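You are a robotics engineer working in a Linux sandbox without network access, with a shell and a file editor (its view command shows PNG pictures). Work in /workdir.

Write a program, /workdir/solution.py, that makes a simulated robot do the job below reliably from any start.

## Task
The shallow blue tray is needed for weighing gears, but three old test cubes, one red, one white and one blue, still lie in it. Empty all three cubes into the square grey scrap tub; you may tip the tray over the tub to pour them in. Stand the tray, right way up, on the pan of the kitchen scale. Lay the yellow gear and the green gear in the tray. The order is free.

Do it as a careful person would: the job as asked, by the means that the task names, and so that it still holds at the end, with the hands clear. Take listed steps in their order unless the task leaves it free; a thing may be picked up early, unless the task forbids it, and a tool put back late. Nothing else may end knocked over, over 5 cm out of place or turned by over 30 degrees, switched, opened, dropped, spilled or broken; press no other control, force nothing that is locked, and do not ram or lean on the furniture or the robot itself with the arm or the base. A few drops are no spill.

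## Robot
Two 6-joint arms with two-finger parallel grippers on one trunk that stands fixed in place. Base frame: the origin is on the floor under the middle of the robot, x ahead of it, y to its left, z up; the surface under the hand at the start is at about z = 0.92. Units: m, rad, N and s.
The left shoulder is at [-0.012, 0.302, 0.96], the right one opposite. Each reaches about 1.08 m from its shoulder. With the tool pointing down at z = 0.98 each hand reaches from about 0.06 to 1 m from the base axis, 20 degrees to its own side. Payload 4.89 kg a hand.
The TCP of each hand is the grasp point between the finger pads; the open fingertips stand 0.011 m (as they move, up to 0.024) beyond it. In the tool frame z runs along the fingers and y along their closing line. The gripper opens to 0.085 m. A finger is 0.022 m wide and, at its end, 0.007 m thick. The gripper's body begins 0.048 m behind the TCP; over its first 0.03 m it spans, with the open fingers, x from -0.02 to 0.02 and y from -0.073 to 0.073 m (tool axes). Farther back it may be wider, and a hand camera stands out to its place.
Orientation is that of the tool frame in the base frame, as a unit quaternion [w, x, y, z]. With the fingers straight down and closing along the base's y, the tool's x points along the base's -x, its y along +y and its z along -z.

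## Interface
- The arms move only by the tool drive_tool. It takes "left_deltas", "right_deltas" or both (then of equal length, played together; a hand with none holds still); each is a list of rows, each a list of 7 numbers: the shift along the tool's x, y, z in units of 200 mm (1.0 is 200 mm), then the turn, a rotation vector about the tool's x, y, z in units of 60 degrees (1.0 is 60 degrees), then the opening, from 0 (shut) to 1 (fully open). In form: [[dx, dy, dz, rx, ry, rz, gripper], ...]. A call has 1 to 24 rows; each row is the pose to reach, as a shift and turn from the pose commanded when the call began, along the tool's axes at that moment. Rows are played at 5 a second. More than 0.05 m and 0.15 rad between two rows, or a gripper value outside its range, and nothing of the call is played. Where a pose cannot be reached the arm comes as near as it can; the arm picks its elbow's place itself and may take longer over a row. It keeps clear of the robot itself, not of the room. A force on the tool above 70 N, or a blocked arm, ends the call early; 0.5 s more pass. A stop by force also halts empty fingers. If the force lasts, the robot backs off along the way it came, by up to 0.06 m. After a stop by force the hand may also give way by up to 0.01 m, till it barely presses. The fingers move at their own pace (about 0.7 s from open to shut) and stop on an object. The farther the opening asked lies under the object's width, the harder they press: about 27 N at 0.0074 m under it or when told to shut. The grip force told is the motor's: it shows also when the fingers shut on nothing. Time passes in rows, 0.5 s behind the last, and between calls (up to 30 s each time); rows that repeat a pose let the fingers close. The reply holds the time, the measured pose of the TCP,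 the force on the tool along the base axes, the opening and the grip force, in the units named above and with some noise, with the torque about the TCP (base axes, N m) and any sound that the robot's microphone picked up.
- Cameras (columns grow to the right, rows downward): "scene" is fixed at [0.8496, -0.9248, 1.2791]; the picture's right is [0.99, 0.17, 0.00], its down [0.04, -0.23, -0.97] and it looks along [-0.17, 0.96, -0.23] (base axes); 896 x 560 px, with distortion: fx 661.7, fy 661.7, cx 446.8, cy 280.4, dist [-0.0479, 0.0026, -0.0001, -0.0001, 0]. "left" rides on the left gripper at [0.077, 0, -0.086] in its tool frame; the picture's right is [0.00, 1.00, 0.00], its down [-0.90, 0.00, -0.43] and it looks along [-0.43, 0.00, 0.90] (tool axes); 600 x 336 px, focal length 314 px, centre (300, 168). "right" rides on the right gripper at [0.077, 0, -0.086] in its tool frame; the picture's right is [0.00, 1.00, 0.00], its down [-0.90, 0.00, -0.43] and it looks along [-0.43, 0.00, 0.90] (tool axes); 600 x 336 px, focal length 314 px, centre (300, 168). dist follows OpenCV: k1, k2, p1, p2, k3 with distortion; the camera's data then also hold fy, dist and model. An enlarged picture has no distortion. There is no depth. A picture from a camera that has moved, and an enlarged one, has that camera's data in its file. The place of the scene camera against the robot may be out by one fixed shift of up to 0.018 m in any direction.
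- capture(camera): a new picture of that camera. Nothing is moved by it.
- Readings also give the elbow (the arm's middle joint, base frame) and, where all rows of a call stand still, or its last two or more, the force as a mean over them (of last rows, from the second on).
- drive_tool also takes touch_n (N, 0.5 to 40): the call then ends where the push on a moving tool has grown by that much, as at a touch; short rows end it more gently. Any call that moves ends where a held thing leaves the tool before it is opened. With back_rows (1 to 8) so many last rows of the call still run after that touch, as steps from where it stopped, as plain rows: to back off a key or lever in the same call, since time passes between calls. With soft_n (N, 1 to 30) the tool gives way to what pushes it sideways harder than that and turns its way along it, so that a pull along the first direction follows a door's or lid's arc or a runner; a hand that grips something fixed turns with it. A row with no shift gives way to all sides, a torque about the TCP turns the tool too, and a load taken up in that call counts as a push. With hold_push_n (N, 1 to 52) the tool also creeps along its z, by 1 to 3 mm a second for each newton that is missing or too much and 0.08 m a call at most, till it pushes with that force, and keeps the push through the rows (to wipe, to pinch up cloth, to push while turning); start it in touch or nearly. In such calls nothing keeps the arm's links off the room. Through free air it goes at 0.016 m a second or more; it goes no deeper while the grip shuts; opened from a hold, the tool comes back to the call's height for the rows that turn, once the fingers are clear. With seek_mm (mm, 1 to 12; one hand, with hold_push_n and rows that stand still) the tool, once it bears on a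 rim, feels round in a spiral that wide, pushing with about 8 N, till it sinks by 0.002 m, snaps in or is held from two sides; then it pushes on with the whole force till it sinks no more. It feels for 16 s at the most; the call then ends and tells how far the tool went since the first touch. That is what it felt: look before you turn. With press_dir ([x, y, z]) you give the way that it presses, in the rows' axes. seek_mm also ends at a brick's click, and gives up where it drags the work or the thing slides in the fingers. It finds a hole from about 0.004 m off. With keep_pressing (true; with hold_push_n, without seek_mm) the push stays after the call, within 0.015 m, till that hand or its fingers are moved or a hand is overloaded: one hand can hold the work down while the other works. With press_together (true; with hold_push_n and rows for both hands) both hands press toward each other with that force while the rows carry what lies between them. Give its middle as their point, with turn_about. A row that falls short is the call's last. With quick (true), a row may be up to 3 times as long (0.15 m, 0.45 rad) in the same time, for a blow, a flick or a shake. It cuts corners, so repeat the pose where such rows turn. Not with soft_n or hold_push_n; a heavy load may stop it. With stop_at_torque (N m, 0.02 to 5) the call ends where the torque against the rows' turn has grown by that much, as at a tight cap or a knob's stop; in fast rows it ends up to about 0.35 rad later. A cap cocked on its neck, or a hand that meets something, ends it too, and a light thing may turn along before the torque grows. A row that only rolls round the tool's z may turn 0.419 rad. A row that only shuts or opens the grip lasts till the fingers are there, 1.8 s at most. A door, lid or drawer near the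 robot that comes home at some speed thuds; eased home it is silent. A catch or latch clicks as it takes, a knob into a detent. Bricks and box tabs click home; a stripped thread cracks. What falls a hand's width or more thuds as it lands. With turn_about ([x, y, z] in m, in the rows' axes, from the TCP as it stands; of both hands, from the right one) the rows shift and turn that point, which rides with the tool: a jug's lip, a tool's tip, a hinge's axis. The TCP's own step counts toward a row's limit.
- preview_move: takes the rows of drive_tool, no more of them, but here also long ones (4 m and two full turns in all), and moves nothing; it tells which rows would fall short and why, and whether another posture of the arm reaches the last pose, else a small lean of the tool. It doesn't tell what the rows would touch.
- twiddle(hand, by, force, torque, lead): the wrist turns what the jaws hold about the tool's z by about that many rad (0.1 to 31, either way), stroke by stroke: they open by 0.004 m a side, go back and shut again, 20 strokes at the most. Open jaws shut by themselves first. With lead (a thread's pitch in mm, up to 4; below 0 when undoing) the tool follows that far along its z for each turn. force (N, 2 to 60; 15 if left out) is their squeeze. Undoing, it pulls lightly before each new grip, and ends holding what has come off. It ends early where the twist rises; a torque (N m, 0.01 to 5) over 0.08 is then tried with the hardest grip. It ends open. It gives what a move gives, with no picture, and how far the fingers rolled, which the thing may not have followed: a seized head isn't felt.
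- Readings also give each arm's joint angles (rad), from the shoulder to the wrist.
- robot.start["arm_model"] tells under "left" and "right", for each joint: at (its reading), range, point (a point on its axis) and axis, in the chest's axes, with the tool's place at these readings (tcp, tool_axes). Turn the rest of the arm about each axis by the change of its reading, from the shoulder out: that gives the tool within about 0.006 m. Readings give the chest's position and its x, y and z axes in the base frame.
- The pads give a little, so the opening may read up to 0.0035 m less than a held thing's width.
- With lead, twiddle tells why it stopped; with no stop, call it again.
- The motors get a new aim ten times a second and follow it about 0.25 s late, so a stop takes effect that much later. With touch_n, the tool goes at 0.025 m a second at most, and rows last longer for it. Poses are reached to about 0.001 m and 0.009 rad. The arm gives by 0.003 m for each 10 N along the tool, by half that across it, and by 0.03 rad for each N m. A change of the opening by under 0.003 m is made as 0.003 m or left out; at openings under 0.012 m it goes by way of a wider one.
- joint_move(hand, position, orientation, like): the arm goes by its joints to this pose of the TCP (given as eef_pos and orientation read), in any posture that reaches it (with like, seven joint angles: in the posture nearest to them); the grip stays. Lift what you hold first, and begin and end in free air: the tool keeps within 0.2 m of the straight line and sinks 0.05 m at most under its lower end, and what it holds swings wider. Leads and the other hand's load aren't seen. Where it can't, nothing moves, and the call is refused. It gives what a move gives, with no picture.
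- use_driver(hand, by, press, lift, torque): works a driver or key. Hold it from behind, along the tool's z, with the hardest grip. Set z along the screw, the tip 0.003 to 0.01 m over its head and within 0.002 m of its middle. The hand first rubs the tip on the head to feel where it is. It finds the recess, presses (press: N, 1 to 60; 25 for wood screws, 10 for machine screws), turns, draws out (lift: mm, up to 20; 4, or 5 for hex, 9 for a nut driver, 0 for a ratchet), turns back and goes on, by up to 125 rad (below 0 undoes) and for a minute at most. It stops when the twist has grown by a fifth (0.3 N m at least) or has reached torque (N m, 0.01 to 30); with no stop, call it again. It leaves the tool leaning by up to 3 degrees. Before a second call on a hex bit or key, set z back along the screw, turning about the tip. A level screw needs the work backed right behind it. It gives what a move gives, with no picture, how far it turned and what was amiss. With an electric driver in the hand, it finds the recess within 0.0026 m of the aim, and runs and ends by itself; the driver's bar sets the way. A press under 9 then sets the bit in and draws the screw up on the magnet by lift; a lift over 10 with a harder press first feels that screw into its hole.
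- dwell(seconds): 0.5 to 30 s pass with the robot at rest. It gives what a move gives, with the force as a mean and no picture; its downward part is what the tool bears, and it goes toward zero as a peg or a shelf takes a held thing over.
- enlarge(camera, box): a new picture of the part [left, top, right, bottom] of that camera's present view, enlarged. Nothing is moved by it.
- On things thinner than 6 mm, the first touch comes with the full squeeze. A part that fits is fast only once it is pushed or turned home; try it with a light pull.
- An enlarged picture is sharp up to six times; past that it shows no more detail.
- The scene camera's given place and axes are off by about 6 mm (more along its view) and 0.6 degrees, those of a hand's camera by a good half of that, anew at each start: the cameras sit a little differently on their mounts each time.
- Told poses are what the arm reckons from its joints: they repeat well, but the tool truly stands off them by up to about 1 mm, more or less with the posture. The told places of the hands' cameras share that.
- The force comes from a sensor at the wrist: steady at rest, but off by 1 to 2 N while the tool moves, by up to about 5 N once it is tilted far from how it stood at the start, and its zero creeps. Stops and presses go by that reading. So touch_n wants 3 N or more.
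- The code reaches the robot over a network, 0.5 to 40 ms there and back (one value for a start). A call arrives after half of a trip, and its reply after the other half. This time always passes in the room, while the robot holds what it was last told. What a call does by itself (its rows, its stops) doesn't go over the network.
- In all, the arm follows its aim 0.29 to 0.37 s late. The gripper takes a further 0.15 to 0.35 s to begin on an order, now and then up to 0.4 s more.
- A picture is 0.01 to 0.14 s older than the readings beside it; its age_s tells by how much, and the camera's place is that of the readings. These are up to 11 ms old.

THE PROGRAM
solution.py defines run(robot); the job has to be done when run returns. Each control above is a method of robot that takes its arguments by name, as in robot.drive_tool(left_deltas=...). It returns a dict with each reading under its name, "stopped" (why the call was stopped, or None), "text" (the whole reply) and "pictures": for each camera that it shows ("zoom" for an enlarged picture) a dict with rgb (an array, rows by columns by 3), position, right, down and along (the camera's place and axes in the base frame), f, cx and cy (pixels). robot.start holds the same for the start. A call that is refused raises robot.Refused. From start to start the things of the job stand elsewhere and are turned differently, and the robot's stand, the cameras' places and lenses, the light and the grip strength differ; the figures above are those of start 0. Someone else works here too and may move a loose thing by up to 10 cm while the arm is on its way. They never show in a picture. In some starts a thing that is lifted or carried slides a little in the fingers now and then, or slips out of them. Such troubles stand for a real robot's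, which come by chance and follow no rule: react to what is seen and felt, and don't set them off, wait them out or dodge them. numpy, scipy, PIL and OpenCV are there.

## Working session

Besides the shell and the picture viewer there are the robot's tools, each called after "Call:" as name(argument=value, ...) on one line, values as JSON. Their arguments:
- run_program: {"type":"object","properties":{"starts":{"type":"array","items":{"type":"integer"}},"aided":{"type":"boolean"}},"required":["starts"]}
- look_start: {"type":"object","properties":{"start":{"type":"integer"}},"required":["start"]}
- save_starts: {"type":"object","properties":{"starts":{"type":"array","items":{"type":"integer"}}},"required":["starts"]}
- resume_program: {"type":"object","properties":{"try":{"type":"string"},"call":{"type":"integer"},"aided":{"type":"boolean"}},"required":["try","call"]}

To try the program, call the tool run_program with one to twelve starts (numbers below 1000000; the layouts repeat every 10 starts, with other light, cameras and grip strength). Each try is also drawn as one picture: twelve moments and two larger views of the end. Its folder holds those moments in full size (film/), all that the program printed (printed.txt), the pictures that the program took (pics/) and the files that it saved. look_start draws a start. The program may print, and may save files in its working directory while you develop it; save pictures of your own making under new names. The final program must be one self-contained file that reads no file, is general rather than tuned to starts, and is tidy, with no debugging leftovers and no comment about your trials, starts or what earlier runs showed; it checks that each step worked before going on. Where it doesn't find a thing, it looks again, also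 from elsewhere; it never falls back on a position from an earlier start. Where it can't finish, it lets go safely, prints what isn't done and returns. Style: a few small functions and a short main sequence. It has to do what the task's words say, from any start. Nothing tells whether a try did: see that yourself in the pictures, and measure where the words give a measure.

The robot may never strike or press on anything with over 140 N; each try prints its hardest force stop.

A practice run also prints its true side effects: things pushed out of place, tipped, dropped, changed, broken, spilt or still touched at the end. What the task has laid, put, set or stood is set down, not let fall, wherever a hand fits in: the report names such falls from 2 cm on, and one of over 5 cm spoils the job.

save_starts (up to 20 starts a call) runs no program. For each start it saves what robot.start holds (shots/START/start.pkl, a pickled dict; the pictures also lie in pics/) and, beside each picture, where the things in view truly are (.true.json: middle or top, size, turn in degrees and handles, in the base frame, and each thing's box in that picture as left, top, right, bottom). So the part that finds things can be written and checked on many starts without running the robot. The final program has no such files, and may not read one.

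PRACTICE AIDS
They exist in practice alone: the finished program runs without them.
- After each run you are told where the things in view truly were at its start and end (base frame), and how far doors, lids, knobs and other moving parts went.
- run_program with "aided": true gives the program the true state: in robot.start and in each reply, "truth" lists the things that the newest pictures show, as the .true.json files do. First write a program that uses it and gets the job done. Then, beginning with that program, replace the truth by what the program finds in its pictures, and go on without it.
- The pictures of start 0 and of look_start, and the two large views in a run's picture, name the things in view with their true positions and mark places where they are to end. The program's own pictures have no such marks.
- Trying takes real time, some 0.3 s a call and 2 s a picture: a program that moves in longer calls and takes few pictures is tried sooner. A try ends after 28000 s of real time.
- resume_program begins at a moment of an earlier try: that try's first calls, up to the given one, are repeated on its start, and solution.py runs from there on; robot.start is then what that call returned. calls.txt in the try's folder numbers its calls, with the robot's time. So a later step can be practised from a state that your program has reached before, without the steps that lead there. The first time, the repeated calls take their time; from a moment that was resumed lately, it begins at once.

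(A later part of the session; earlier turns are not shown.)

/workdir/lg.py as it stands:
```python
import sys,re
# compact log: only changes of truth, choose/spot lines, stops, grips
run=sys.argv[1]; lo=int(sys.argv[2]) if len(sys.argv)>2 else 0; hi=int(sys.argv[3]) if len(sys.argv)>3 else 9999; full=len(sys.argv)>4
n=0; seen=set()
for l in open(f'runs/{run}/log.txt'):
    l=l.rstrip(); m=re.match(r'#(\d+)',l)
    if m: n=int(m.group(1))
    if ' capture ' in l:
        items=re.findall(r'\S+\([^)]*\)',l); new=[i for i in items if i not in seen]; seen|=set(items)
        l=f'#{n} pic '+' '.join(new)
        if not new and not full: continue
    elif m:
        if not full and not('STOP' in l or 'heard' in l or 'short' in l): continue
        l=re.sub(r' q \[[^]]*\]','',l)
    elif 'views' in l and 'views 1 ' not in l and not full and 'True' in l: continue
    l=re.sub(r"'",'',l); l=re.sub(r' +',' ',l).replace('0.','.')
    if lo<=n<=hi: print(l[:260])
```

Call:
run_program(starts=[20,21,22,23,24,25,26,27,28,29], aided=true)

```text
start 20: the program ran to its end; ended at 865 s after 602 calls; force stops 0; side effects: none; picture: runs/008_start20/film.png
truly, at the start (base frame, m): test cube middle [0.565, -0.185, 0.934], turned -90.0 degrees; scrap tub middle [0.503, 0.004, 0.95], turned 157.0 degrees; test cube middle [0.515, -0.23, 0.934], turned -90.0 degrees; test cube middle [0.565, -0.275, 0.934], turned -90.0 degrees; parts tray middle [0.54, -0.23, 0.935], turned -90.0 degrees; kitchen scale pan top [0.808, 0.2, 0.938], turned -88.0 degrees; gear middle [0.875, -0.083, 0.928], turned -19.0 degrees; parts tray top [0.54, -0.23, 0.924], turned -90.0 degrees; gear middle [1.068, -0.216, 0.928], turned 69.0 degrees; support scrap middle [0.492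, 0.011, 0.93], turned 169.0 degrees; support scrap middle [0.527, 0.015, 0.93], turned 149.0 degrees; support scrap middle [0.504, -0.023, 0.93], turned -171.0 degrees; kitchen scale tare button middle [0.706, 0.142, 0.939], slid to -0.0 (shut 0.0, open 0.002); hex key middle [0.7, 0.025, 0.922], turned -20.0 degrees; sanding block middle [0.72, -0.26, 0.935], turned -5.0 degrees; desiccant cup middle [0.78, -0.045, 0.958], turned -90.0 degrees
truly, at the end (base frame, m): scrap tub middle [0.503, 0.004, 0.95], turned 157.0 degrees; test cube middle [0.515, -0.23, 0.934], turned -90.0 degrees; parts tray middle [0.54, -0.23, 0.935], turned -90.0 degrees; kitchen scale pan top [0.808, 0.2, 0.938], turned -88.0 degrees; gear middle [0.875, -0.083, 0.928], turned -19.0 degrees; parts tray top [0.54, -0.23, 0.924], turned -90.0 degrees; gear middle [1.068, -0.216, 0.928], turned 69.0 degrees
truly, parts that move: kitchen scale tare button slides from 0 (shut) to 2 (open) mm: -0 at the start, -0 to -0 on the way, -0 at the end; dryer start key slides from 0 (shut) to 2 (open) mm: -0 at the start, -0 to -0 on the way, -0 at the end; filament dryer lid turns from 0 (shut) to 100 (open) degrees: -0 at the start, -0 to -0 on the way, -0 at the end; dryer heat dial turns from -90 (shut) to 90 (open) degrees: -90 at the start, -90 to -90 on the way, -90 at the end
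Looking again: the white cube has not arrived at the tub
Looking again: the white cube is not where it was
Looking again: the white cube is not where it was
Looking again: the white cube is not where it was
Looking again: the white cube is not where it was
Looking again: the white cube is not where it was
Looking again: the white cube is not where it was
Looking again: the white cube is not in sight
Looking again: the white cube is not where it was
Looking again: the white cube is not where it was
Looking again: the white cube is not where it was
Looking again: the white cube is not where it was
Looking again: the white cube is not where it was
Looking again: the white cube is not where it was
Looking again: the white cube is not where it was
Looking again: the white cube is not where it was
Not done: the white cube is not at the tub.
Not done: the blue cube is not at the tub.
Not done: the yellow gear is not at the tray.
Not done: the green gear is not at the tray.
Not done: the tray is not at the scale.

start 21: the program ran to its end; ended at 434 s after 258 calls; force stops 0; side effects: none; picture: runs/008_start21/film.png
truly, at the start (base frame, m): test cube middle [0.615, -0.135, 0.934], turned -90.0 degrees; scrap tub middle [0.511, 0.1, 0.95], turned 71.0 degrees; test cube middle [0.565, -0.18, 0.934], turned -90.0 degrees; test cube middle [0.615, -0.225, 0.934], turned -90.0 degrees; parts tray middle [0.59, -0.18, 0.935], turned -90.0 degrees; kitchen scale pan top [0.858, 0.25, 0.938], turned -88.0 degrees; gear middle [1.05, -0.297, 0.928], turned -161.0 degrees; parts tray top [0.59, -0.18, 0.924], turned -90.0 degrees; gear middle [1.004, -0.014, 0.928], turned 17.0 degrees; support scrap middle [0.485, 0.097, 0.93], turned 103.0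 degrees; support scrap middle [0.517, 0.111, 0.93], turned 83.0 degrees; support scrap middle [0.524, 0.076, 0.93], turned 63.0 degrees; kitchen scale tare button middle [0.756, 0.192, 0.939], slid to -0.0 (shut 0.0, open 0.002); hex key middle [0.75, 0.075, 0.922], turned -20.0 degrees
truly, at the end (base frame, m): test cube middle [0.499, 0.095, 0.938], turned -85.0 degrees; scrap tub middle [0.511, 0.1, 0.95], turned 71.0 degrees; test cube middle [0.496, 0.13, 0.934], turned 145.0 degrees; test cube middle [0.527, 0.094, 0.946], turned -19.0 degrees; parts tray middle [0.856, 0.249, 0.953], turned -88.0 degrees; kitchen scale pan top [0.858, 0.25, 0.938], turned -88.0 degrees; gear middle [0.87, 0.22, 0.95], turned -158.0 degrees; parts tray top [0.856, 0.249, 0.942], turned -88.0 degrees; gear middle [0.852, 0.28, 0.95], turned -51.0 degrees
truly, parts that move: kitchen scale tare button slides from 0 (shut) to 2 (open) mm: -0 at the start, -0 to -0 on the way, -0 at the end; dryer start key slides from 0 (shut) to 2 (open) mm: -0 at the start, -0 to -0 on the way, -0 at the end; filament dryer lid turns from 0 (shut) to 100 (open) degrees: -0 at the start, -0 to -0 on the way, -0 at the end

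start 22: the program ran to its end; ended at 430 s after 252 calls; force stops 0; side effects: none; picture: runs/008_start22/film.png
truly, at the start (base frame, m): test cube middle [0.565, -0.135, 0.934], turned -90.0 degrees; scrap tub middle [0.548, 0.014, 0.95], turned -101.0 degrees; test cube middle [0.515, -0.18, 0.934], turned -90.0 degrees; test cube middle [0.565, -0.225, 0.934], turned -90.0 degrees; parts tray middle [0.54, -0.18, 0.935], turned -90.0 degrees; kitchen scale pan top [0.808, 0.25, 0.938], turned -88.0 degrees; gear middle [1.046, -0.169, 0.928], turned 169.0 degrees; parts tray top [0.54, -0.18, 0.924], turned -90.0 degrees; gear middle [0.862, 0.018, 0.928], turned -86.0 degrees; support scrap middle [0.532, 0.035, 0.93], turned -109.0 degrees; support scrap middle [0.544, 0.002, 0.93], turned -89.0 degrees; support scrap middle [0.574, 0.021, 0.93], turned -69.0 degrees; kitchen scale tare button middle [0.706, 0.192, 0.939], slid to -0.0 (shut 0.0, open 0.002); hex key middle [0.7, 0.075, 0.922], turned -20.0 degrees; desiccant cup middle [0.78, 0.005, 0.958], turned -90.0 degrees
truly, at the end (base frame, m): test cube middle [0.557, 0.01, 0.946], turned -97.0 degrees; scrap tub middle [0.548, 0.014, 0.95], turned -101.0 degrees; test cube middle [0.551, 0.034, 0.934], turned -8.0 degrees; test cube middle [0.516, 0.003, 0.934], turned -40.0 degrees; parts tray middle [0.809, 0.248, 0.953], turned -88.0 degrees; kitchen scale pan top [0.808, 0.25, 0.938], turned -88.0 degrees; gear middle [0.819, 0.281, 0.95], turned -179.0 degrees; parts tray top [0.809, 0.248, 0.942], turned -88.0 degrees; gear middle [0.808, 0.219, 0.95], turned -32.0 degrees
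truly, parts that move: kitchen scale tare button slides from 0 (shut) to 2 (open) mm: -0 at the start, -0 to -0 on the way, -0 at the end; dryer start key slides from 0 (shut) to 2 (open) mm: -0 at the start, -0 to -0 on the way, -0 at the end; filament dryer lid turns from 0 (shut) to 100 (open) degrees: -0 at the start, -0 to -0 on the way, -0 at the end

start 23: the program ran to its end; ended at 427 s after 255 calls; force stops 0; side effects: none; picture: runs/008_start23/film.png
truly, at the start (base frame, m): test cube middle [0.415, -0.085, 0.934], turned -90.0 degrees; scrap tub middle [0.428, 0.162, 0.95], turned 129.0 degrees; test cube middle [0.365, -0.13, 0.934], turned -90.0 degrees; test cube middle [0.415, -0.175, 0.934], turned -90.0 degrees; parts tray middle [0.39, -0.13, 0.935], turned -90.0 degrees; kitchen scale pan top [0.658, 0.301, 0.938], turned -88.0 degrees; gear middle [0.884, -0.239, 0.928], turned 100.0 degrees; parts tray top [0.39, -0.13, 0.924], turned -90.0 degrees; gear middle [0.902, -0.074, 0.928], turned 155.0 degrees; sanding block middle [0.57, -0.16, 0.935], turned -5.0 degrees; spare build plate middle [0.63, -0.35, 0.922], turned -87.0 degrees; support scrap middle [0.417, 0.138, 0.93], turned 161.0 degrees; support scrap middle [0.421, 0.173, 0.93], turned 141.0 degrees; support scrap middle [0.455, 0.16, 0.93], turned 121.0 degrees; printed block middle [0.58, -0.06, 0.935], turned -96.0 degrees; hex key middle [0.55, 0.125, 0.922], turned -20.0 degrees
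truly, at the end (base frame, m): test cube middle [0.444, 0.142, 0.934], turned -171.0 degrees; scrap tub middle [0.428, 0.162, 0.95], turned 129.0 degrees; test cube middle [0.438, 0.198, 0.934], turned 34.0 degrees; test cube middle [0.415, 0.156, 0.934], turned -30.0 degrees; parts tray middle [0.659, 0.299, 0.953], turned -87.0 degrees; kitchen scale pan top [0.658, 0.301, 0.938], turned -88.0 degrees; gear middle [0.664, 0.268, 0.95], turned 142.0 degrees; parts tray top [0.659, 0.299, 0.942], turned -87.0 degrees; gear middle [0.657, 0.337, 0.95], turned -162.0 degrees; dryer start key middle [0.642, 0.487, 0.962], slid to -0.0 (shut 0.0, open 0.002)
truly, parts that move: dryer start key slides from 0 (shut) to 2 (open) mm: -0 at the start, -0 to -0 on the way, -0 at the end; spray bottle trigger turns from 0 (shut) to 20 (open) degrees: -0 at the start, -0 to -0 on the way, -0 at the end; kitchen scale tare button slides from 0 (shut) to 2 (open) mm: -0 at the start, -0 to -0 on the way, -0 at the end; filament dryer lid turns from 0 (shut) to 100 (open) degrees: -0 at the start, -0 to -0 on the way, -0 at the end

start 24: the program ran to its end; ended at 481 s after 293 calls; force stops 0; side effects: none; picture: runs/008_start24/film.png
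truly, at the start (base frame, m): test cube middle [0.565, -0.135, 0.934], turned -90.0 degrees; scrap tub middle [0.474, 0.254, 0.95], turned -22.0 degrees; test cube middle [0.515, -0.18, 0.934], turned -90.0 degrees; test cube middle [0.565, -0.225, 0.934], turned -90.0 degrees; parts tray middle [0.54, -0.18, 0.935], turned -90.0 degrees; kitchen scale pan top [0.808, 0.25, 0.938], turned -88.0 degrees; gear middle [0.84, -0.226, 0.928], turned -72.0 degrees; parts tray top [0.54, -0.18, 0.924], turned -90.0 degrees; gear middle [1.041, -0.122, 0.928], turned 74.0 degrees; support scrap middle [0.45, 0.242, 0.93], turned -30.0 degrees; support scrap middle [0.485, 0.247, 0.93], turned -10.0 degrees; support scrap middle [0.472, 0.28, 0.93], turned 10.0 degrees; sanding block middle [0.72, -0.21, 0.935], turned -5.0 degrees
truly, at the end (base frame, m): scrap tub middle [0.474, 0.254, 0.95], turned -22.0 degrees; test cube middle [0.449, 0.264, 0.954], turned -111.0 degrees; parts tray middle [0.809, 0.25, 0.953], turned -88.0 degrees; kitchen scale pan top [0.808, 0.25, 0.938], turned -88.0 degrees; gear middle [0.809, 0.222, 0.95], turned -60.0 degrees; parts tray top [0.809, 0.25, 0.942], turned -88.0 degrees; gear middle [0.796, 0.283, 0.95], turned 178.0 degrees; support scrap middle [0.472, 0.284, 0.93], turned 4.0 degrees
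truly, parts that move: kitchen scale tare button slides from 0 (shut) to 2 (open) mm: -0 at the start, -0 to -0 on the way, -0 at the end; dryer start key slides from 0 (shut) to 2 (open) mm: -0 at the start, -0 to -0 on the way, -0 at the end; filament dryer lid turns from 0 (shut) to 100 (open) degrees: -0 at the start, -0 to -0 on the way, -0 at the end
Looking again: the red cube slipped out of the fingers

start 25: the program ran to its end; ended at 419 s after 248 calls; force stops 0; side effects: none; picture: runs/008_start25/film.png
truly, at the start (base frame, m): test cube middle [0.515, -0.135, 0.934], turned -90.0 degrees; scrap tub middle [0.469, 0.265, 0.95], turned 112.0 degrees; test cube middle [0.465, -0.18, 0.934], turned -90.0 degrees; test cube middle [0.515, -0.225, 0.934], turned -90.0 degrees; parts tray middle [0.49, -0.18, 0.935], turned -90.0 degrees; kitchen scale pan top [0.758, 0.25, 0.938], turned -88.0 degrees; gear middle [1.035, -0.214, 0.928], turned 35.0 degrees; parts tray top [0.49, -0.18, 0.924], turned -90.0 degrees; gear middle [0.958, -0.122, 0.928], turned 161.0 degrees; support scrap middle [0.451, 0.245, 0.93], turned 144.0 degrees; support scrap middle [0.494, 0.255, 0.93], turned 104.0 degrees; sanding block middle [0.67, -0.21, 0.935], turned -5.0 degrees; support scrap middle [0.466, 0.278, 0.93], turned 124.0 degrees; hex key middle [0.65, 0.075, 0.922], turned -20.0 degrees; kitchen scale tare button middle [0.656, 0.192, 0.939], slid to -0.0 (shut 0.0, open 0.002); printed block middle [0.68, -0.11, 0.935], turned -96.0 degrees
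truly, at the end (base frame, m): scrap tub middle [0.469, 0.265, 0.95], turned 112.0 degrees; test cube middle [0.462, 0.284, 0.946], turned -160.0 degrees; parts tray middle [0.757, 0.25, 0.953], turned -87.0 degrees
truly, parts that move: kitchen scale tare button slides from 0 (shut) to 2 (open) mm: -0 at the start, -0 to -0 on the way, -0 at the end; dryer start key slides from 0 (shut) to 2 (open) mm: -0 at the start, -0 to -0 on the way, -0 at the end; filament dryer lid turns from 0 (shut) to 100 (open) degrees: -0 at the start, -0 to -0 on the way, -0 at the end; dryer heat dial turns from -90 (shut) to 90 (open) degrees: -90 at the start, -90 to -90 on the way, -90 at the end

start 26: the program ran to its end; ended at 757 s after 439 calls; force stops 0; side effects: none; picture: runs/008_start26/film.png
truly, at the start (base frame, m): test cube middle [0.565, -0.135, 0.934], turned -90.0 degrees; scrap tub middle [0.593, 0.277, 0.95], turned -17.0 degrees; test cube middle [0.515, -0.18, 0.934], turned -90.0 degrees; test cube middle [0.565, -0.225, 0.934], turned -90.0 degrees; parts tray middle [0.54, -0.18, 0.935], turned -90.0 degrees; kitchen scale pan top [0.808, 0.251, 0.938], turned -88.0 degrees; gear middle [0.857, -0.216, 0.928], turned 8.0 degrees; parts tray top [0.54, -0.18, 0.924], turned -90.0 degrees; gear middle [0.94, -0.046, 0.928], turned 54.0 degrees; support scrap middle [0.57, 0.263, 0.93], turned -25.0 degrees; support scrap middle [0.605, 0.272, 0.93], turned -5.0 degrees; support scrap middle [0.589, 0.303, 0.93], turned 15.0 degrees; sanding block middle [0.72, -0.21, 0.935], turned -5.0 degrees; kitchen scale tare button middle [0.706, 0.192, 0.939], slid to -0.0 (shut 0.0, open 0.002); printed block middle [0.73,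 -0.11, 0.935], turned -96.0 degrees; hex key middle [0.7, 0.075, 0.922], turned -20.0 degrees
truly, at the end (base frame, m): test cube middle [0.568, 0.286, 0.938], turned -100.0 degrees; scrap tub middle [0.584, 0.277, 0.95], turned -21.0 degrees; test cube middle [0.603, 0.274, 0.946], turned -122.0 degrees; parts tray middle [0.807, 0.254, 0.953], turned -88.0 degrees; kitchen scale pan top [0.808, 0.251, 0.938], turned -88.0 degrees; gear middle [0.804, 0.285, 0.95], turned 7.0 degrees; parts tray top [0.807, 0.254, 0.942], turned -88.0 degrees; gear middle [0.81, 0.225, 0.95], turned 128.0 degrees; support scrap middle [0.582, 0.306, 0.93], turned 8.0 degrees
truly, parts that move: kitchen scale tare button slides from 0 (shut) to 2 (open) mm: -0 at the start, -0 to -0 on the way, -0 at the end; dryer start key slides from 0 (shut) to 2 (open) mm: -0 at the start, -0 to -0 on the way, -0 at the end; dryer heat dial turns from -90 (shut) to 90 (open) degrees: -90 at the start, -90 to -90 on the way, -90 at the end; filament dryer lid turns from 0 (shut) to 100 (open) degrees: -0 at the start, -0 to -0 on the way, -0 at the end
Looking again: the scale is not where it was
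Looking again: the scale is not where it was
Looking again: the scale is not where it was
Looking again: the scale is not where it was

start 27: the program ran to its end; ended at 954 s after 673 calls; force stops 0; side effects: none; picture: runs/008_start27/film.png
truly, at the start (base frame, m): test cube middle [0.515, -0.135, 0.934], turned -90.0 degrees; scrap tub middle [0.487, 0.124, 0.95], turned -2.0 degrees; test cube middle [0.465, -0.18, 0.934], turned -90.0 degrees; test cube middle [0.515, -0.225, 0.934], turned -90.0 degrees; parts tray middle [0.49, -0.18, 0.935], turned -90.0 degrees; kitchen scale pan top [0.758, 0.25, 0.938], turned -88.0 degrees; gear middle [0.997, -0.177, 0.928], turned -161.0 degrees; parts tray top [0.49, -0.18, 0.924], turned -90.0 degrees; gear middle [0.892, -0.063, 0.928], turned -62.0 degrees; support scrap middle [0.469, 0.105, 0.93], turned -10.0 degrees; support scrap middle [0.5, 0.122, 0.93], turned 10.0 degrees; support scrap middle [0.476, 0.148, 0.93], turned 30.0 degrees; kitchen scale tare button middle [0.656, 0.192, 0.939], slid to -0.0 (shut 0.0, open 0.002); hex key middle [0.65, 0.075, 0.922], turned -20.0 degrees; sanding block middle [0.67, -0.21, 0.935], turned -5.0 degrees; printed block middle [0.68, -0.11, 0.935], turned -96.0 degrees
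truly, at the end (base frame, m): test cube middle [0.525, -0.197, 0.934], turned -91.0 degrees; scrap tub middle [0.487, 0.124, 0.95], turned -2.0 degrees; test cube middle [0.465, -0.18, 0.934], turned -90.0 degrees; test cube middle [0.515, -0.224, 0.934], turned -90.0 degrees; parts tray middle [0.49, -0.18, 0.935], turned -90.0 degrees; kitchen scale pan top [0.758, 0.25, 0.938], turned -88.0 degrees; gear middle [0.997, -0.177, 0.928], turned -161.0 degrees; parts tray top [0.49, -0.18, 0.924], turned -90.0 degrees; gear middle [0.892, -0.063, 0.928], turned -62.0 degrees
truly, parts that move: kitchen scale tare button slides from 0 (shut) to 2 (open) mm: -0 at the start, -0 to -0 on the way, -0 at the end; dryer start key slides from 0 (shut) to 2 (open) mm: -0 at the start, -0 to -0 on the way, -0 at the end; filament dryer lid turns from 0 (shut) to 100 (open) degrees: -0 at the start, -0 to -0 on the way, -0 at the end
Looking again: the fingers missed the red cube
Looking again: the fingers missed the red cube
Looking again: the fingers missed the red cube
Looking again: the fingers missed the red cube
Looking again: the fingers missed the red cube
Looking again: the fingers missed the red cube
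Looking again: the fingers missed the red cube
Looking again: the fingers missed the red cube
Looking again: the fingers missed the red cube
Looking again: the fingers missed the red cube
Looking again: the fingers missed the red cube
Looking again: the fingers missed the red cube
Looking again: the fingers missed the red cube
Looking again: the fingers missed the red cube
Looking again: the fingers missed the red cube
Looking again: the fingers missed the red cube
Not done: the red cube is not at the tub.
Not done: the white cube is not at the tub.
Not done: the blue cube is not at the tub.
Not done: the yellow gear is not at the tray.
Not done: the green gear is not at the tray.
Not done: the tray is not at the scale.

start 28: the program ran to its end; ended at 427 s after 251 calls; force stops 0; side effects: none; picture: runs/008_start28/film.png
truly, at the start (base frame, m): test cube middle [0.515, -0.185, 0.934], turned -90.0 degrees; scrap tub middle [0.488, 0.046, 0.95], turned -54.0 degrees; test cube middle [0.465, -0.23, 0.934], turned -90.0 degrees; test cube middle [0.515, -0.275, 0.934], turned -90.0 degrees; parts tray middle [0.49, -0.23, 0.935], turned -90.0 degrees; kitchen scale pan top [0.758, 0.2, 0.938], turned -88.0 degrees; gear middle [1.023, -0.24, 0.928], turned 150.0 degrees; parts tray top [0.49, -0.23, 0.924], turned -90.0 degrees; gear middle [0.831, -0.006, 0.928], turned -163.0 degrees; support scrap middle [0.462, 0.049, 0.93], turned -62.0 degrees; support scrap middle [0.501, 0.069, 0.93], turned -22.0 degrees; support scrap middle [0.494, 0.034, 0.93], turned -42.0 degrees; kitchen scale tare button middle [0.656, 0.142, 0.939], slid to -0.0 (shut 0.0, open 0.002); hex key middle [0.65, 0.025, 0.922], turned -20.0 degrees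; desiccant cup middle [0.73, -0.045, 0.958], turned -90.0 degrees; kitchen scale middle [0.74, 0.2, 0.929], turned -88.0 degrees
truly, at the end (base frame, m): test cube middle [0.476, 0.037, 0.946], turned -57.0 degrees; scrap tub middle [0.488, 0.046, 0.95], turned -54.0 degrees; test cube middle [0.481, 0.064, 0.934], turned -150.0 degrees; test cube middle [0.504, 0.052, 0.939], turned -30.0 degrees; parts tray middle [0.757, 0.198, 0.953], turned -88.0 degrees; kitchen scale pan top [0.758, 0.2, 0.938], turned -88.0 degrees; gear middle [0.755, 0.229, 0.95], turned 177.0 degrees; parts tray top [0.757, 0.198, 0.942], turned -88.0 degrees; gear middle [0.756, 0.169, 0.95], turned 135.0 degrees
truly, parts that move: kitchen scale tare button slides from 0 (shut) to 2 (open) mm: -0 at the start, -0 to -0 on the way, -0 at the end; spray bottle trigger turns from 0 (shut) to 20 (open) degrees: -0 at the start, -0 to -0 on the way, -0 at the end; dryer start key slides from 0 (shut) to 2 (open) mm: -0 at the start, -0 to -0 on the way, -0 at the end; filament dryer lid turns from 0 (shut) to 100 (open) degrees: -0 at the start, -0 to -0 on the way, -0 at the end; dryer heat dial turns from -90 (shut) to 90 (open) degrees: -90 at the start, -90 to -90 on the way, -90 at the end

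start 29: the program ran to its end; ended at 426 s after 250 calls; force stops 0; side effects: none; picture: runs/008_start29/film.png
truly, at the start (base frame, m): test cube middle [0.515, -0.135, 0.934], turned -90.0 degrees; scrap tub middle [0.407, 0.217, 0.95], turned 58.0 degrees; test cube middle [0.465, -0.18, 0.934], turned -90.0 degrees; test cube middle [0.515, -0.225, 0.934], turned -90.0 degrees; parts tray middle [0.49, -0.18, 0.935], turned -90.0 degrees; kitchen scale pan top [0.758, 0.25, 0.938], turned -88.0 degrees; gear middle [0.834, -0.022, 0.928], turned -38.0 degrees; parts tray top [0.49, -0.18, 0.924], turned -90.0 degrees; gear middle [1.029, -0.134, 0.928], turned 117.0 degrees; sanding block middle [0.67, -0.21, 0.935], turned -5.0 degrees; printed block middle [0.68, -0.11, 0.935], turned -96.0 degrees; support scrap middle [0.414, 0.191, 0.93], turned 50.0 degrees; support scrap middle [0.381, 0.22, 0.93], turned 90.0 degrees; support scrap middle [0.415, 0.227, 0.93], turned 70.0 degrees; spare build plate middle [0.73, -0.4, 0.922], turned -87.0 degrees; gear middle [0.79, -0.11, 0.928], turned -90.0 degrees
truly, at the end (base frame, m): test cube middle [0.401, 0.207, 0.934], turned -33.0 degrees; scrap tub middle [0.407, 0.217, 0.95], turned 58.0 degrees; test cube middle [0.438, 0.221, 0.934], turned -153.0 degrees; test cube middle [0.418, 0.243, 0.945], turned -28.0 degrees; parts tray middle [0.758, 0.254, 0.953], turned -88.0 degrees; kitchen scale pan top [0.758, 0.25, 0.938], turned -88.0 degrees; gear middle [0.756, 0.282, 0.95], turned -15.0 degrees; parts tray top [0.758, 0.254, 0.942], turned -88.0 degrees; gear middle [0.759, 0.225, 0.95], turned 170.0 degrees; support scrap middle [0.415, 0.227, 0.93], turned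 69.0 degrees
truly, parts that move: spray bottle trigger turns from 0 (shut) to 20 (open) degrees: -0 at the start, -0 to -0 on the way, -0 at the end; kitchen scale tare button slides from 0 (shut) to 2 (open) mm: -0 at the start, -0 to -0 on the way, -0 at the end; dryer start key slides from 0 (shut) to 2 (open) mm: -0 at the start, -0 to -0 on the way, -0 at the end; filament dryer lid turns from 0 (shut) to 100 (open) degrees: -0 at the start, -0 to -0 on the way, -0 at the end
```

```bash
cd /workdir; python rep.py 008 | uniq | cut -c1-230 | grep -v "^ .*white cube is not"; python lg.py 008_start20 69 90 | cut -c1-130 | head -14; echo; python lg.py 008_start27 48 100 | cut -c1-130 | head -24
```

```text
start20 grasps 18 err 166 F 2 low whi.63 | cubes [(25, 14), (234, 14), (24, 26)] tray [-268 -430   -3] gears [(8, 0), (8, 0)]
      TROUBLE the white cube has not arrived at the tub
start21 grasps 7 err 4 F 2 low sca*.74 tub*.76 vtub.79 whi.77 vsca.63 sca.67 | cubes [(17, 26), (33, 14), (13, 18)] tray [-2 -1 15] gears [(30, 0), (30, 0)]
start22 grasps 6 err 2 F 2 low sca*.72 gre.76 vsca.61 sca.70 | cubes [(33, 14), (9, 26), (20, 14)] tray [ 1 -2 15] gears [(30, 0), (30, 0)]
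start23 grasps 6 err 3 F 2 low vtub.75 tub.73 blu.76 vtra.58 tra.75 vsca.74 sca.78 | cubes [(37, 14), (25, 14), (14, 14)] tray [ 1 -2 15] gears [(30, 0), (30, 0)]
start24 grasps 8 err 3 F 2 low sca*.72 vtub.78 blu.65 vsca.63 sca.71 | cubes [(26, 34), (32, 14), (9, 25)] tray [ 1  0 15] gears [(30, 0), (30, 0)]
      TROUBLE the red cube slipped out of the fingers
start25 grasps 6 err 2 F 2 low sca*.72 vsca.59 sca.76 | cubes [(10, 26), (20, 26), (29, 14)] tray [-1  0 15] gears [(30, 0), (30, 0)]
start26 grasps 10 err 5 F 2 low sca*.74 tub*.74 vtra.71 tra.68 vsca.44 sca.76 | cubes [(29, 14), (18, 18), (19, 26)] tray [-1  3 15] gears [(30, 0), (30, 0)]
      TROUBLE the scale is not where it was
start27 grasps 17 err 4 F 2 low whi*.75 | cubes [(304, 14), (323, 14), (349, 14)] tray [-268 -430   -3] gears [(8, 0), (8, 0)]
      TROUBLE the fingers missed the red cube
start28 grasps 6 err 3 F 2 low sca*.72 blu.78 vsca.75 sca.77 | cubes [(15, 26), (19, 14), (17, 19)] tray [-1 -2 15] gears [(30, 0), (30, 0)]
start29 grasps 6 err 5 F 1 low sca*.75 tub*.78 vtub.75 vsca.62 sca.75 | cubes [(28, 25), (31, 14), (11, 14)] tray [ 0  4 15] gears [(30, 0), (30, 0)]
#73 pic cube(.527,-.005,.934,-125,TILT90)
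 spot tub True .89 [.505 .003] err [ 2. -1.] views 1 foot .92
 spot red cube False .77 [.5307 .0166] err views 1 foot .92
 grasp white cube right [ .565 -.272 .954 -.036 . ] room -.91 ease [-.]
 spot white cube True .96 [ .568 -.277] err [ 3. -2.] views 1 foot .924
 spot white cube True .98 [ .568 -.276] err [ 3. -1.] views 1 foot .924
 release [ .487 .011 .976 -.401 .004] room -1.6
 route mm [48 48 48 43 48 48 48 78 78 78 78 78] bow [0 0 0]
#83 pic cube(.484,.013,1.008,-113,TILT1)
 verify tub .86
#90 pic cube(.482,.016,.946,-116)
 spot tub True .91 [.503 .003] err [ . -1.] views 1 foot .92
 spot white cube True .82 [ .563 -.015] err [ 36. -1.] views 1 foot .92
 TROUBLE the white cube has not arrived at the tub

 calib right [-.002 -.002 . ] [.75 .78 .8 .76 .75 .79]
 grasp red cube right [ .517 -.134 .954 -.036 . ] room -1.4 ease [-.02]
 spot red cube True .95 [ .517 -.135] err [2. .] views 1 foot .924
#60 pic cube(.525,-.196,.934,-91)
 spot red cube False .0 [ .5166 -.1347] err views 1 foot .924
 spot red cube True .98 [ .525 -.199] err [-. -3.] views 1 foot .924
 grasp red cube right [ .525 -.199 .954 -.036 . ] room -2.98 ease [-.01]
 spot red cube True .93 [ .527 -.195] err [2. 1.] views 1 foot .924
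 spot red cube True .87 [ .528 -.195] err [3. 1.] views 1 foot .924
#68 t117.0 r rows10 g.45 touch [.528, -.1958, .9663] gap .0379 F [-.4, .1, 2.0] STOP:stopped in row 9 (right hand): the force on t
 TROUBLE the fingers missed the red cube
```

```bash
cd /workdir && ls && wc -l main.py dbg.py
```

```text
col.py
dbg.py
lg.py
main.py
main_v1.py
main_v2.py
mk.py
off.py
pics
pics.py
rep.py
runs
s_run.py
sc.py
shots
solution.py
st.py
st2.py
start0
t1.py
t2.py
t3.py
t4.py
t5.py
t6.py
tab.py
tv.py
v
vis.py
  684 main.py
   56 dbg.py
  740 total
```

```bash
cd /workdir && sed -n 1,330p main.py
```

```text
"""Put three cubes into the scrap tub, two gears into the tray, and the tray on the scale.

A pose is (x, y, z, yaw, tilt) of a TCP. At yaw 0 and tilt 0 the fingers point down and close
along y; tilt leans them about their closing line, which so stays level.
"""
from contextlib import suppress
from dataclasses import dataclass

import cv2
import numpy as np
from scipy import ndimage
from scipy.spatial.transform import Rotation

TABLE = 0.92
CRUISE = 1.10
OPEN = 0.085
ROUNDS = 16
GRID_ORIGIN, GRID_STEP, GRID_SHAPE = np.array([0.2, -0.6]), 0.004, (265, 300)
GRID = GRID_ORIGIN[:, None, None] + np.indices(GRID_SHAPE) * GRID_STEP
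LAYERS = np.arange(0.002, 0.16, GRID_STEP)
PARK = {"left": (0.35, 0.52, 1.25, 0, 0), "right": (0.35, -0.52, 1.25, 0, 0)}
SURVEY = {
    "right": [(0.48, -0.2, 1.25, 0, -0.25), (0.7, -0.42, 1.22, 1.2, 0),
              (0.78, -0.3, 1.2, 0.3, 0.2), (0.74, -0.1, 1.2, 0, 0.1)],
    "left": [(0.48, 0.18, 1.25, 0, -0.2), (0.68, 0.25, 1.25, 0, -0.1), (0.78, 0.1, 1.18, -1, 0.1)],
}
# Tests on hue, chroma and lightness, all taken relative to the wood of the bench.
COLOURS = {
    "wood": lambda h, c, l: (abs(h + 72) < 12) & (abs(c - 0.34) < 0.15) & (l > -1.5),
    "yellow": lambda h, c, l: (abs(h + 86) < 14) & (c > 0.5),
    "green": lambda h, c, l: (abs(h + 150) < 28) & (c > 0.22) & (l > -2.2),
    "red": lambda h, c, l: (abs(h + 3) < 23) & (c > 0.35),
    "blue": lambda h, c, l: (abs(h - 112) < 19) & (c > 0.33),
    "azure": lambda h, c, l: (h > 100) & (c > 0.17),
    "white": lambda h, c, l: (c < 0.15) & (l > -1),
    "grey": lambda h, c, l: (c < 0.15) | (c < 0.3) & (l < -1.6),
    "steel": lambda h, c, l: ((c < 0.17) | (abs(h + 40) < 21) & (c < 0.36)) & (l > -1.25),
}


class Trouble(Exception):
    """A step did not work out."""


@dataclass(eq=False)
class Thing:
    """A flat thing whose outline is a rectangle with rounded corners."""
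    name: str
    colours: tuple
    size: tuple
    corner: float
    symmetry: int  # how often the outline repeats in a turn; 0 if it is round
    pinch: float = 0.0  # width between the fingers
    floor: float = 0.0  # height at which it bears other things
    xy: np.ndarray = None
    yaw: float = 0.0
    foot: float = TABLE

    def outside(self, dx, dy, yaw):
        """Signed distance to the outline, for offsets from the middle."""
        c, s = unit(yaw)
        u = np.abs(c * dx + s * dy) - self.size[0] / 2 + self.corner
        v = np.abs(c * dy - s * dx) - self.size[1] / 2 + self.corner
        inner = np.minimum(np.maximum(u, v), 0)
        return np.hypot(np.maximum(u, 0), np.maximum(v, 0)) + inner - self.corner

    def distance(self, x, y):
        return self.outside(x - self.xy[0], y - self.xy[1], self.yaw)

    def points(self):
        """Points that fill the thing's foot and top, with a small margin."""
        u, v = np.mgrid[-1:1:13j, -1:1:13j].reshape(2, -1) * (np.c_[self.size[:2]].T / 2 + 0.003)
        xy = self.xy + turned(np.c_[u, v][self.outside(u, v, 0) < 0.005], self.yaw)
        return np.array([(*point, self.foot + z) for point in xy for z in (0, self.size[2])])


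def wrap(angle, period=2 * np.pi):
    return (angle + period / 2) % period - period / 2


def unit(angle):
    return np.stack([np.cos(angle), np.sin(angle)], -1)


def turned(xy, angle):
    return xy[..., :1] * unit(angle) + xy[..., 1:2] * unit(angle + np.pi / 2)


def axes(poses):
    poses = np.asarray(poses, float)
    return Rotation.from_euler("ZY", np.stack([poses[..., 3], np.pi - poses[..., 4]], -1))


def shifted(poses, along=(0, 0, 0), up=0.0):
    """Poses moved along the tool's axes and upward."""
    poses = np.array(poses, float)
    poses[..., :3] += axes(poses).apply(along) + (0, 0, up)
    return poses


def placed(points, poses):
    """Where points of the tool frame are at each of the poses."""
    return poses[:, None, :3] + np.einsum("nij,pj->npi", axes(poses).as_matrix(), points[:, :3])


def tip_length(gap):
    """How far the fingertips stand beyond the TCP."""
    return np.sqrt(0.0572**2 - (gap / 2 - 0.005) ** 2) - 0.0322


def hand_balls(gap):
    """Balls (x, y, z, radius) in the tool frame that fill the fingers, gripper and camera."""
    tip = tip_length(gap)
    balls = [(0, 0, z, 0.044) for z in (-0.1, -0.15, -0.2)]
    balls += [(-0.044, 0, -0.095, 0.028), (0.085, 0, -0.098, 0.026)]
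    for side in (-1, 1):
        balls += [(x, side * (gap / 2 + r), tip - back, r + 0.0005) for x in (-0.007, 0.007)
                  for back, r in ((0.004, 0.004), (0.016, 0.006), (0.03, 0.007))]
        balls += [(0, side * (gap / 2 + 0.016), tip - 0.048, 0.017),
                  (0, side * (0.046 + 0.12 * gap), -0.065, 0.02), (0, side * 0.025, -0.06, 0.022)]
    return np.array(balls)


def finger_hulls(gap):
    """Corners, in the tool frame, of the parts of the fingers that the hand's camera sees."""
    parts = (((0.002, -0.003, 0.009), (-0.036, -0.003, 0.016)),
             ((-0.034, -0.006, 0.02), (-0.07, -0.02, 0.045)))
    return [[(x, side * (gap / 2 + y), tip_length(gap) + z)
             for z, *ys in part for y in ys for x in (-0.014, 0.014)]
            for side in (-1, 1) for part in parts]


class View:
    """A picture from a hand's camera."""

    def __init__(self, picture, arm, hidden):
        self.arm, self.turn, self.told_eye = arm, arm.rotation, np.array(picture["position"])
        self.focal, self.rgb = picture["f"], cv2.GaussianBlur(picture["rgb"], (0, 0), 0.8)
        lens = np.array([[self.focal, 0, picture["cx"]], [0, self.focal, picture["cy"]], [0, 0, 1]])
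        self.matrix = lens @ np.array([picture["right"], picture["down"], picture["along"]])
        red, light, blue = np.moveaxis(np.log(self.rgb.astype(np.float32) + 4), 2, 0)
        red, blue = red - light, blue - light
        wood = (red > 0) & (red < 0.3) & (blue < -0.22) & (blue > -0.7) & (light > 4.2)
        red, blue = red - np.median(red[wood]) + 0.12, blue - np.median(blue[wood]) - 0.28
        self.tones = (np.degrees(np.arctan2(blue, red)), np.hypot(red, blue),
                      light - np.median(light[wood]))
        self.clear = np.ones(light.shape, np.float32)
        for corners in hidden:
            pixels = (corners - self.eye) @ self.matrix.T
            outline = cv2.convexHull((pixels[:, :2] / pixels[:, 2:]).astype(np.int32))
            cv2.fillConvexPoly(self.clear, outline, 0)

    @property
    def eye(self):
        return self.told_eye + self.turn.apply(self.arm.camera_shift)

    def mask(self, *colours):
        """1 where one of the colours shows, -1 where none does, 0 where the view is blocked."""
        shows = np.any([COLOURS[colour](*self.tones) for colour in colours], axis=0)
        return np.where(shows, self.clear, -self.clear)

    def projection(self, origin, z, step):
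        """The map from a level grid at height z to the picture."""
        return self.matrix @ np.c_[[0, step, 0], [step, 0, 0], np.r_[origin, z] - self.eye]

    def plan(self, image, origin, z, step, shape):
        return cv2.warpPerspective(image, self.projection(origin, z, step), shape[::-1],
                                   flags=cv2.INTER_LINEAR | cv2.WARP_INVERSE_MAP)

    def match(self, thing, centre, reach, step, yaws, sight):
        """Best (score, x, y, yaw) for the thing's colour inside its outline and none around it.

        The score falls where less than the share `sight` of the outline is in view.
        """
        band = np.clip(thing.size[1] / 5, 0.004, 0.012)
        half, count = int((np.hypot(*thing.size[:2]) / 2 + band) / step) + 1, int(reach / step)
        origin, mask = np.array(centre) - (count + half) * step, self.mask(*thing.colours)
        top, foot = (self.plan(mask, origin, thing.foot + z, step, (2 * (count + half) + 1,) * 2)
                     for z in (thing.size[2], 0))
        dx, dy = np.mgrid[-half:half + 1, -half:half + 1] * step
        best, remote = (-1, *centre, 0), np.hypot(*np.mgrid[-count:count + 1, -count:count + 1]) / count
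        for yaw in yaws:
            distance, score = thing.outside(dx, dy, yaw), -0.03 * remote
            inside = np.clip(0.5 - distance / step, 0, 1) * (distance > -0.012)
            around = np.clip(0.5 + distance / step, 0, 1) * (distance < band)
            for image, kernel in ((top, inside), (-np.minimum(top, foot), around)):
                kernel = (kernel / kernel.sum()).astype(np.float32)
                seen = cv2.matchTemplate(np.abs(image), kernel, cv2.TM_CCORR)
                score += cv2.matchTemplate(image, kernel, cv2.TM_CCORR) / np.maximum(seen, sight) / 2
            cell = np.unravel_index(score.argmax(), score.shape)
            best = max(best, (score[cell], *(origin + (np.array(cell) + half) * step), yaw))
        return np.array(best)

    def detect(self, thing, centre, reach, sight=0.85):
        yaws = np.arange(0, 2 * np.pi / thing.symmetry, 0.13) if thing.symmetry else [0]
        step = 0.002 if thing.size[1] < 0.06 else 0.004
        _, x, y, yaw = self.match(thing, centre, reach, step, yaws, sight)
        yaws = yaw + np.radians(np.arange(-6, 7) if thing.symmetry else [0])
        return self.match(thing, (x, y), 0.006, 0.0007, yaws, sight)

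    def relief(self, beside):
        """Height above the bench of what each pixel shows, from a second view to the right."""
        to_bench = np.linalg.inv(self.projection((0, 0), TABLE, 1))
        warp = np.linalg.inv(beside.projection((0, 0), TABLE, 1) @ to_bench)
        rgb, clear = (cv2.warpPerspective(image, warp, self.clear.shape[::-1])
                      for image in (beside.rgb, beside.clear))
        matcher = cv2.StereoSGBM_create(-8, 64, 5, 1200, 7500, 1, 31, 8, 60, 1, cv2.STEREO_SGBM_MODE_HH)
        pair = [cv2.copyMakeBorder(image, 0, 0, 64, 8, cv2.BORDER_REPLICATE) for image in (self.rgb, rgb)]
        parallax = matcher.compute(*pair)[:, 64:-8] / 16
        v, u = np.indices(parallax.shape)
        partner = np.clip(u - parallax, 0, u.max()).astype(int)
        valid, wood = (parallax > -8) & (self.clear * clear[v, partner] > 0.99), self.mask("wood") > 0
        parallax -= np.median(parallax[valid & wood])
        depth = 1 / (np.dstack([u, v, np.ones_like(u)]) @ to_bench[2])
        ratio = parallax * depth / (self.focal * np.linalg.norm(beside.eye - self.eye))
        height = (self.eye[2] - TABLE) * ratio / (1 + ratio)
        height = np.where(wood & (height < 0.025), 0, np.maximum(height, 0.008))
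        return np.where(valid, height, np.nan)


class Arm:
    """One arm with its gripper, its camera and the thing that it holds."""

    def __init__(self, robot, side):
        self.robot, self.side, self.sign = robot, side, 1 if side == "left" else -1
        self.base = np.add(robot.start["chest position"], robot.start["arm_model"][side]["point"][0])
        self.reading, self.opening, self.camera_shift = robot.start, OPEN, np.zeros(3)
        self.load = self.load_points = self.taken_at = None

    def read(self, name):
        return np.array(self.reading[f"{self.side}_{name}"])

    @property
    def rotation(self):
        return Rotation.from_quat(np.roll(self.read("orientation"), -1))

    @property
    def pose(self):
        """The present pose, with its yaw counted through whole turns of the wrist."""
        _, y, z = self.rotation.as_matrix().T
        joints = self.read("joint angles")
        rough = self.sign * (joints[6] - joints[0])
        yaw = rough + wrap(np.arctan2(-y[0], y[1]) - rough)
        return np.r_[self.read("eef_pos"), yaw, np.arctan2(z[:2] @ unit(yaw), -z[2])]

    def posture(self, poses):
        """How far the poses lie beyond the stretched arm, and the wrist's roll in them."""
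        x, _, z = np.moveaxis(axes(poses).as_matrix(), 2, 0)
        wrist = poses[:, :3] - 0.242 * z - self.base
        offset = np.arcsin(np.minimum(1, 0.134 / np.hypot(wrist[:, 0], wrist[:, 1])))
        heading = np.arctan2(wrist[:, 1], wrist[:, 0]) + self.sign * offset
        normal = np.c_[unit(heading + np.pi / 2), 0 * heading]
        link = np.cross(z, normal)
        link /= np.linalg.norm(link, axis=1, keepdims=True)
        excess = np.linalg.norm(wrist - 0.1 * link + self.sign * 0.134 * normal, axis=1) - 0.808
        roll = np.arctan2(np.sum(np.cross(link, x) * z, 1), -np.sum(x * link, 1))
        return excess, poses[:, 3] - heading + wrap(roll - poses[:, 3] + heading)

    def ease(self, poses):
        """How comfortable the poses are: 0 at best, minus infinity out of reach."""
        excess, roll = self.posture(shifted(poses, up=0.03))
        ease = -0.05 * np.abs(roll) - 0.3 * np.exp(excess / 0.03)
        return np.where((excess < -0.003) & (np.abs(roll) < 2.95), ease, -np.inf)

    def drive(self, rows, **options):
        try:
            self.reading = self.robot.drive_tool(**{f"{self.side}_deltas": rows.tolist()}, **options)
        except self.robot.Refused as refusal:
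            raise Trouble(refusal) from refusal
        if self.load and self.read("finger_gap") < 0.45 * self.load.pinch:
            lost, self.load = self.load, None
            lost.xy = self.pose[:2]
            raise Trouble(f"the {lost.name} slipped out of the fingers")
        if self.reading["stopped"] and "touch_n" not in options:
            raise Trouble(self.reading["stopped"])

    def move(self, *goals, step=0.03, **options):
        """Go through the goals, drawing in where they are out of reach; tell if a touch ended it."""
        path = [self.pose]
        for goal in goals:
            change = np.subtract(goal, path[-1])
            count = int(max(np.linalg.norm(change[:3]) / step, np.hypot(*change[3:]) / 0.11)) + 1
            path += list(np.linspace(path[-1], goal, count + 1)[1:])
        path = np.array(path[1:])
        for _ in range(5):
            inward = self.base[:2] - path[:, :2]
            path[:, :2] += inward * (np.maximum(self.posture(path)[0], 0) / np.hypot(*inward.T))[:, None]
        for first in range(0, len(path), 24):
            part, inverse = path[first:first + 24], self.rotation.inv()
            self.drive(np.c_[inverse.apply(part[:, :3] - self.pose[:3]) / 0.2,
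                             (inverse * axes(part)).as_rotvec() / (np.pi / 3),
                             np.full(len(part), self.opening / OPEN)], **options)
            if self.reading["stopped"]:
                return True
            if np.linalg.norm(self.pose[:3] - part[-1, :3]) > 0.015:
                raise Trouble(f"the {self.side} arm fell short")
        return False

    def travel(self, goal, height=CRUISE, step=0.04):
        """Go up to the height, across, and down to the goal."""
        ends = np.array([self.pose, goal])
        ends[:, 2] = np.maximum(ends[:, 2], height)
        self.move(*ends, goal, step=step)

    def grip(self, opening):
        self.opening = opening
        self.drive(np.array([[0, 0, 0, 0, 0, 0, opening / OPEN]] * 3))

    def look(self):
        hidden = finger_hulls(float(self.read("finger_gap"))) + ([self.load_points] if self.load else [])
        picture = self.robot.capture(camera=self.side)["pictures"][self.side]
        return View(picture, self, [self.pose[:3] + self.rotation.apply(hull) for hull in hidden])

    def calibrate(self, thing):
        """Find how the camera sits on its mount by looking at a thing from opposite sides."""
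        for _ in range(3):
            views = []
            for yaw in np.array([1, -1]) * np.copysign(np.pi / 2, self.pose[3]):
                self.travel([*(thing.xy - 0.02 * unit(yaw)), thing.foot + thing.size[2] + 0.14, yaw, 0])
                views.append(self.look())
            hits = [view.detect(thing, thing.xy, 0.05, sight=0.6) for view in views]
            error = (hits[1][1:3] - hits[0][1:3]) / 2
            if min(hits[0][0], hits[1][0]) > 0.6 and np.hypot(*error) < 0.012:
                self.camera_shift = self.camera_shift - self.rotation.inv().apply(np.r_[error, 0])
                if np.hypot(*error) < 0.002:
                    break
        return views


class Bench:
```

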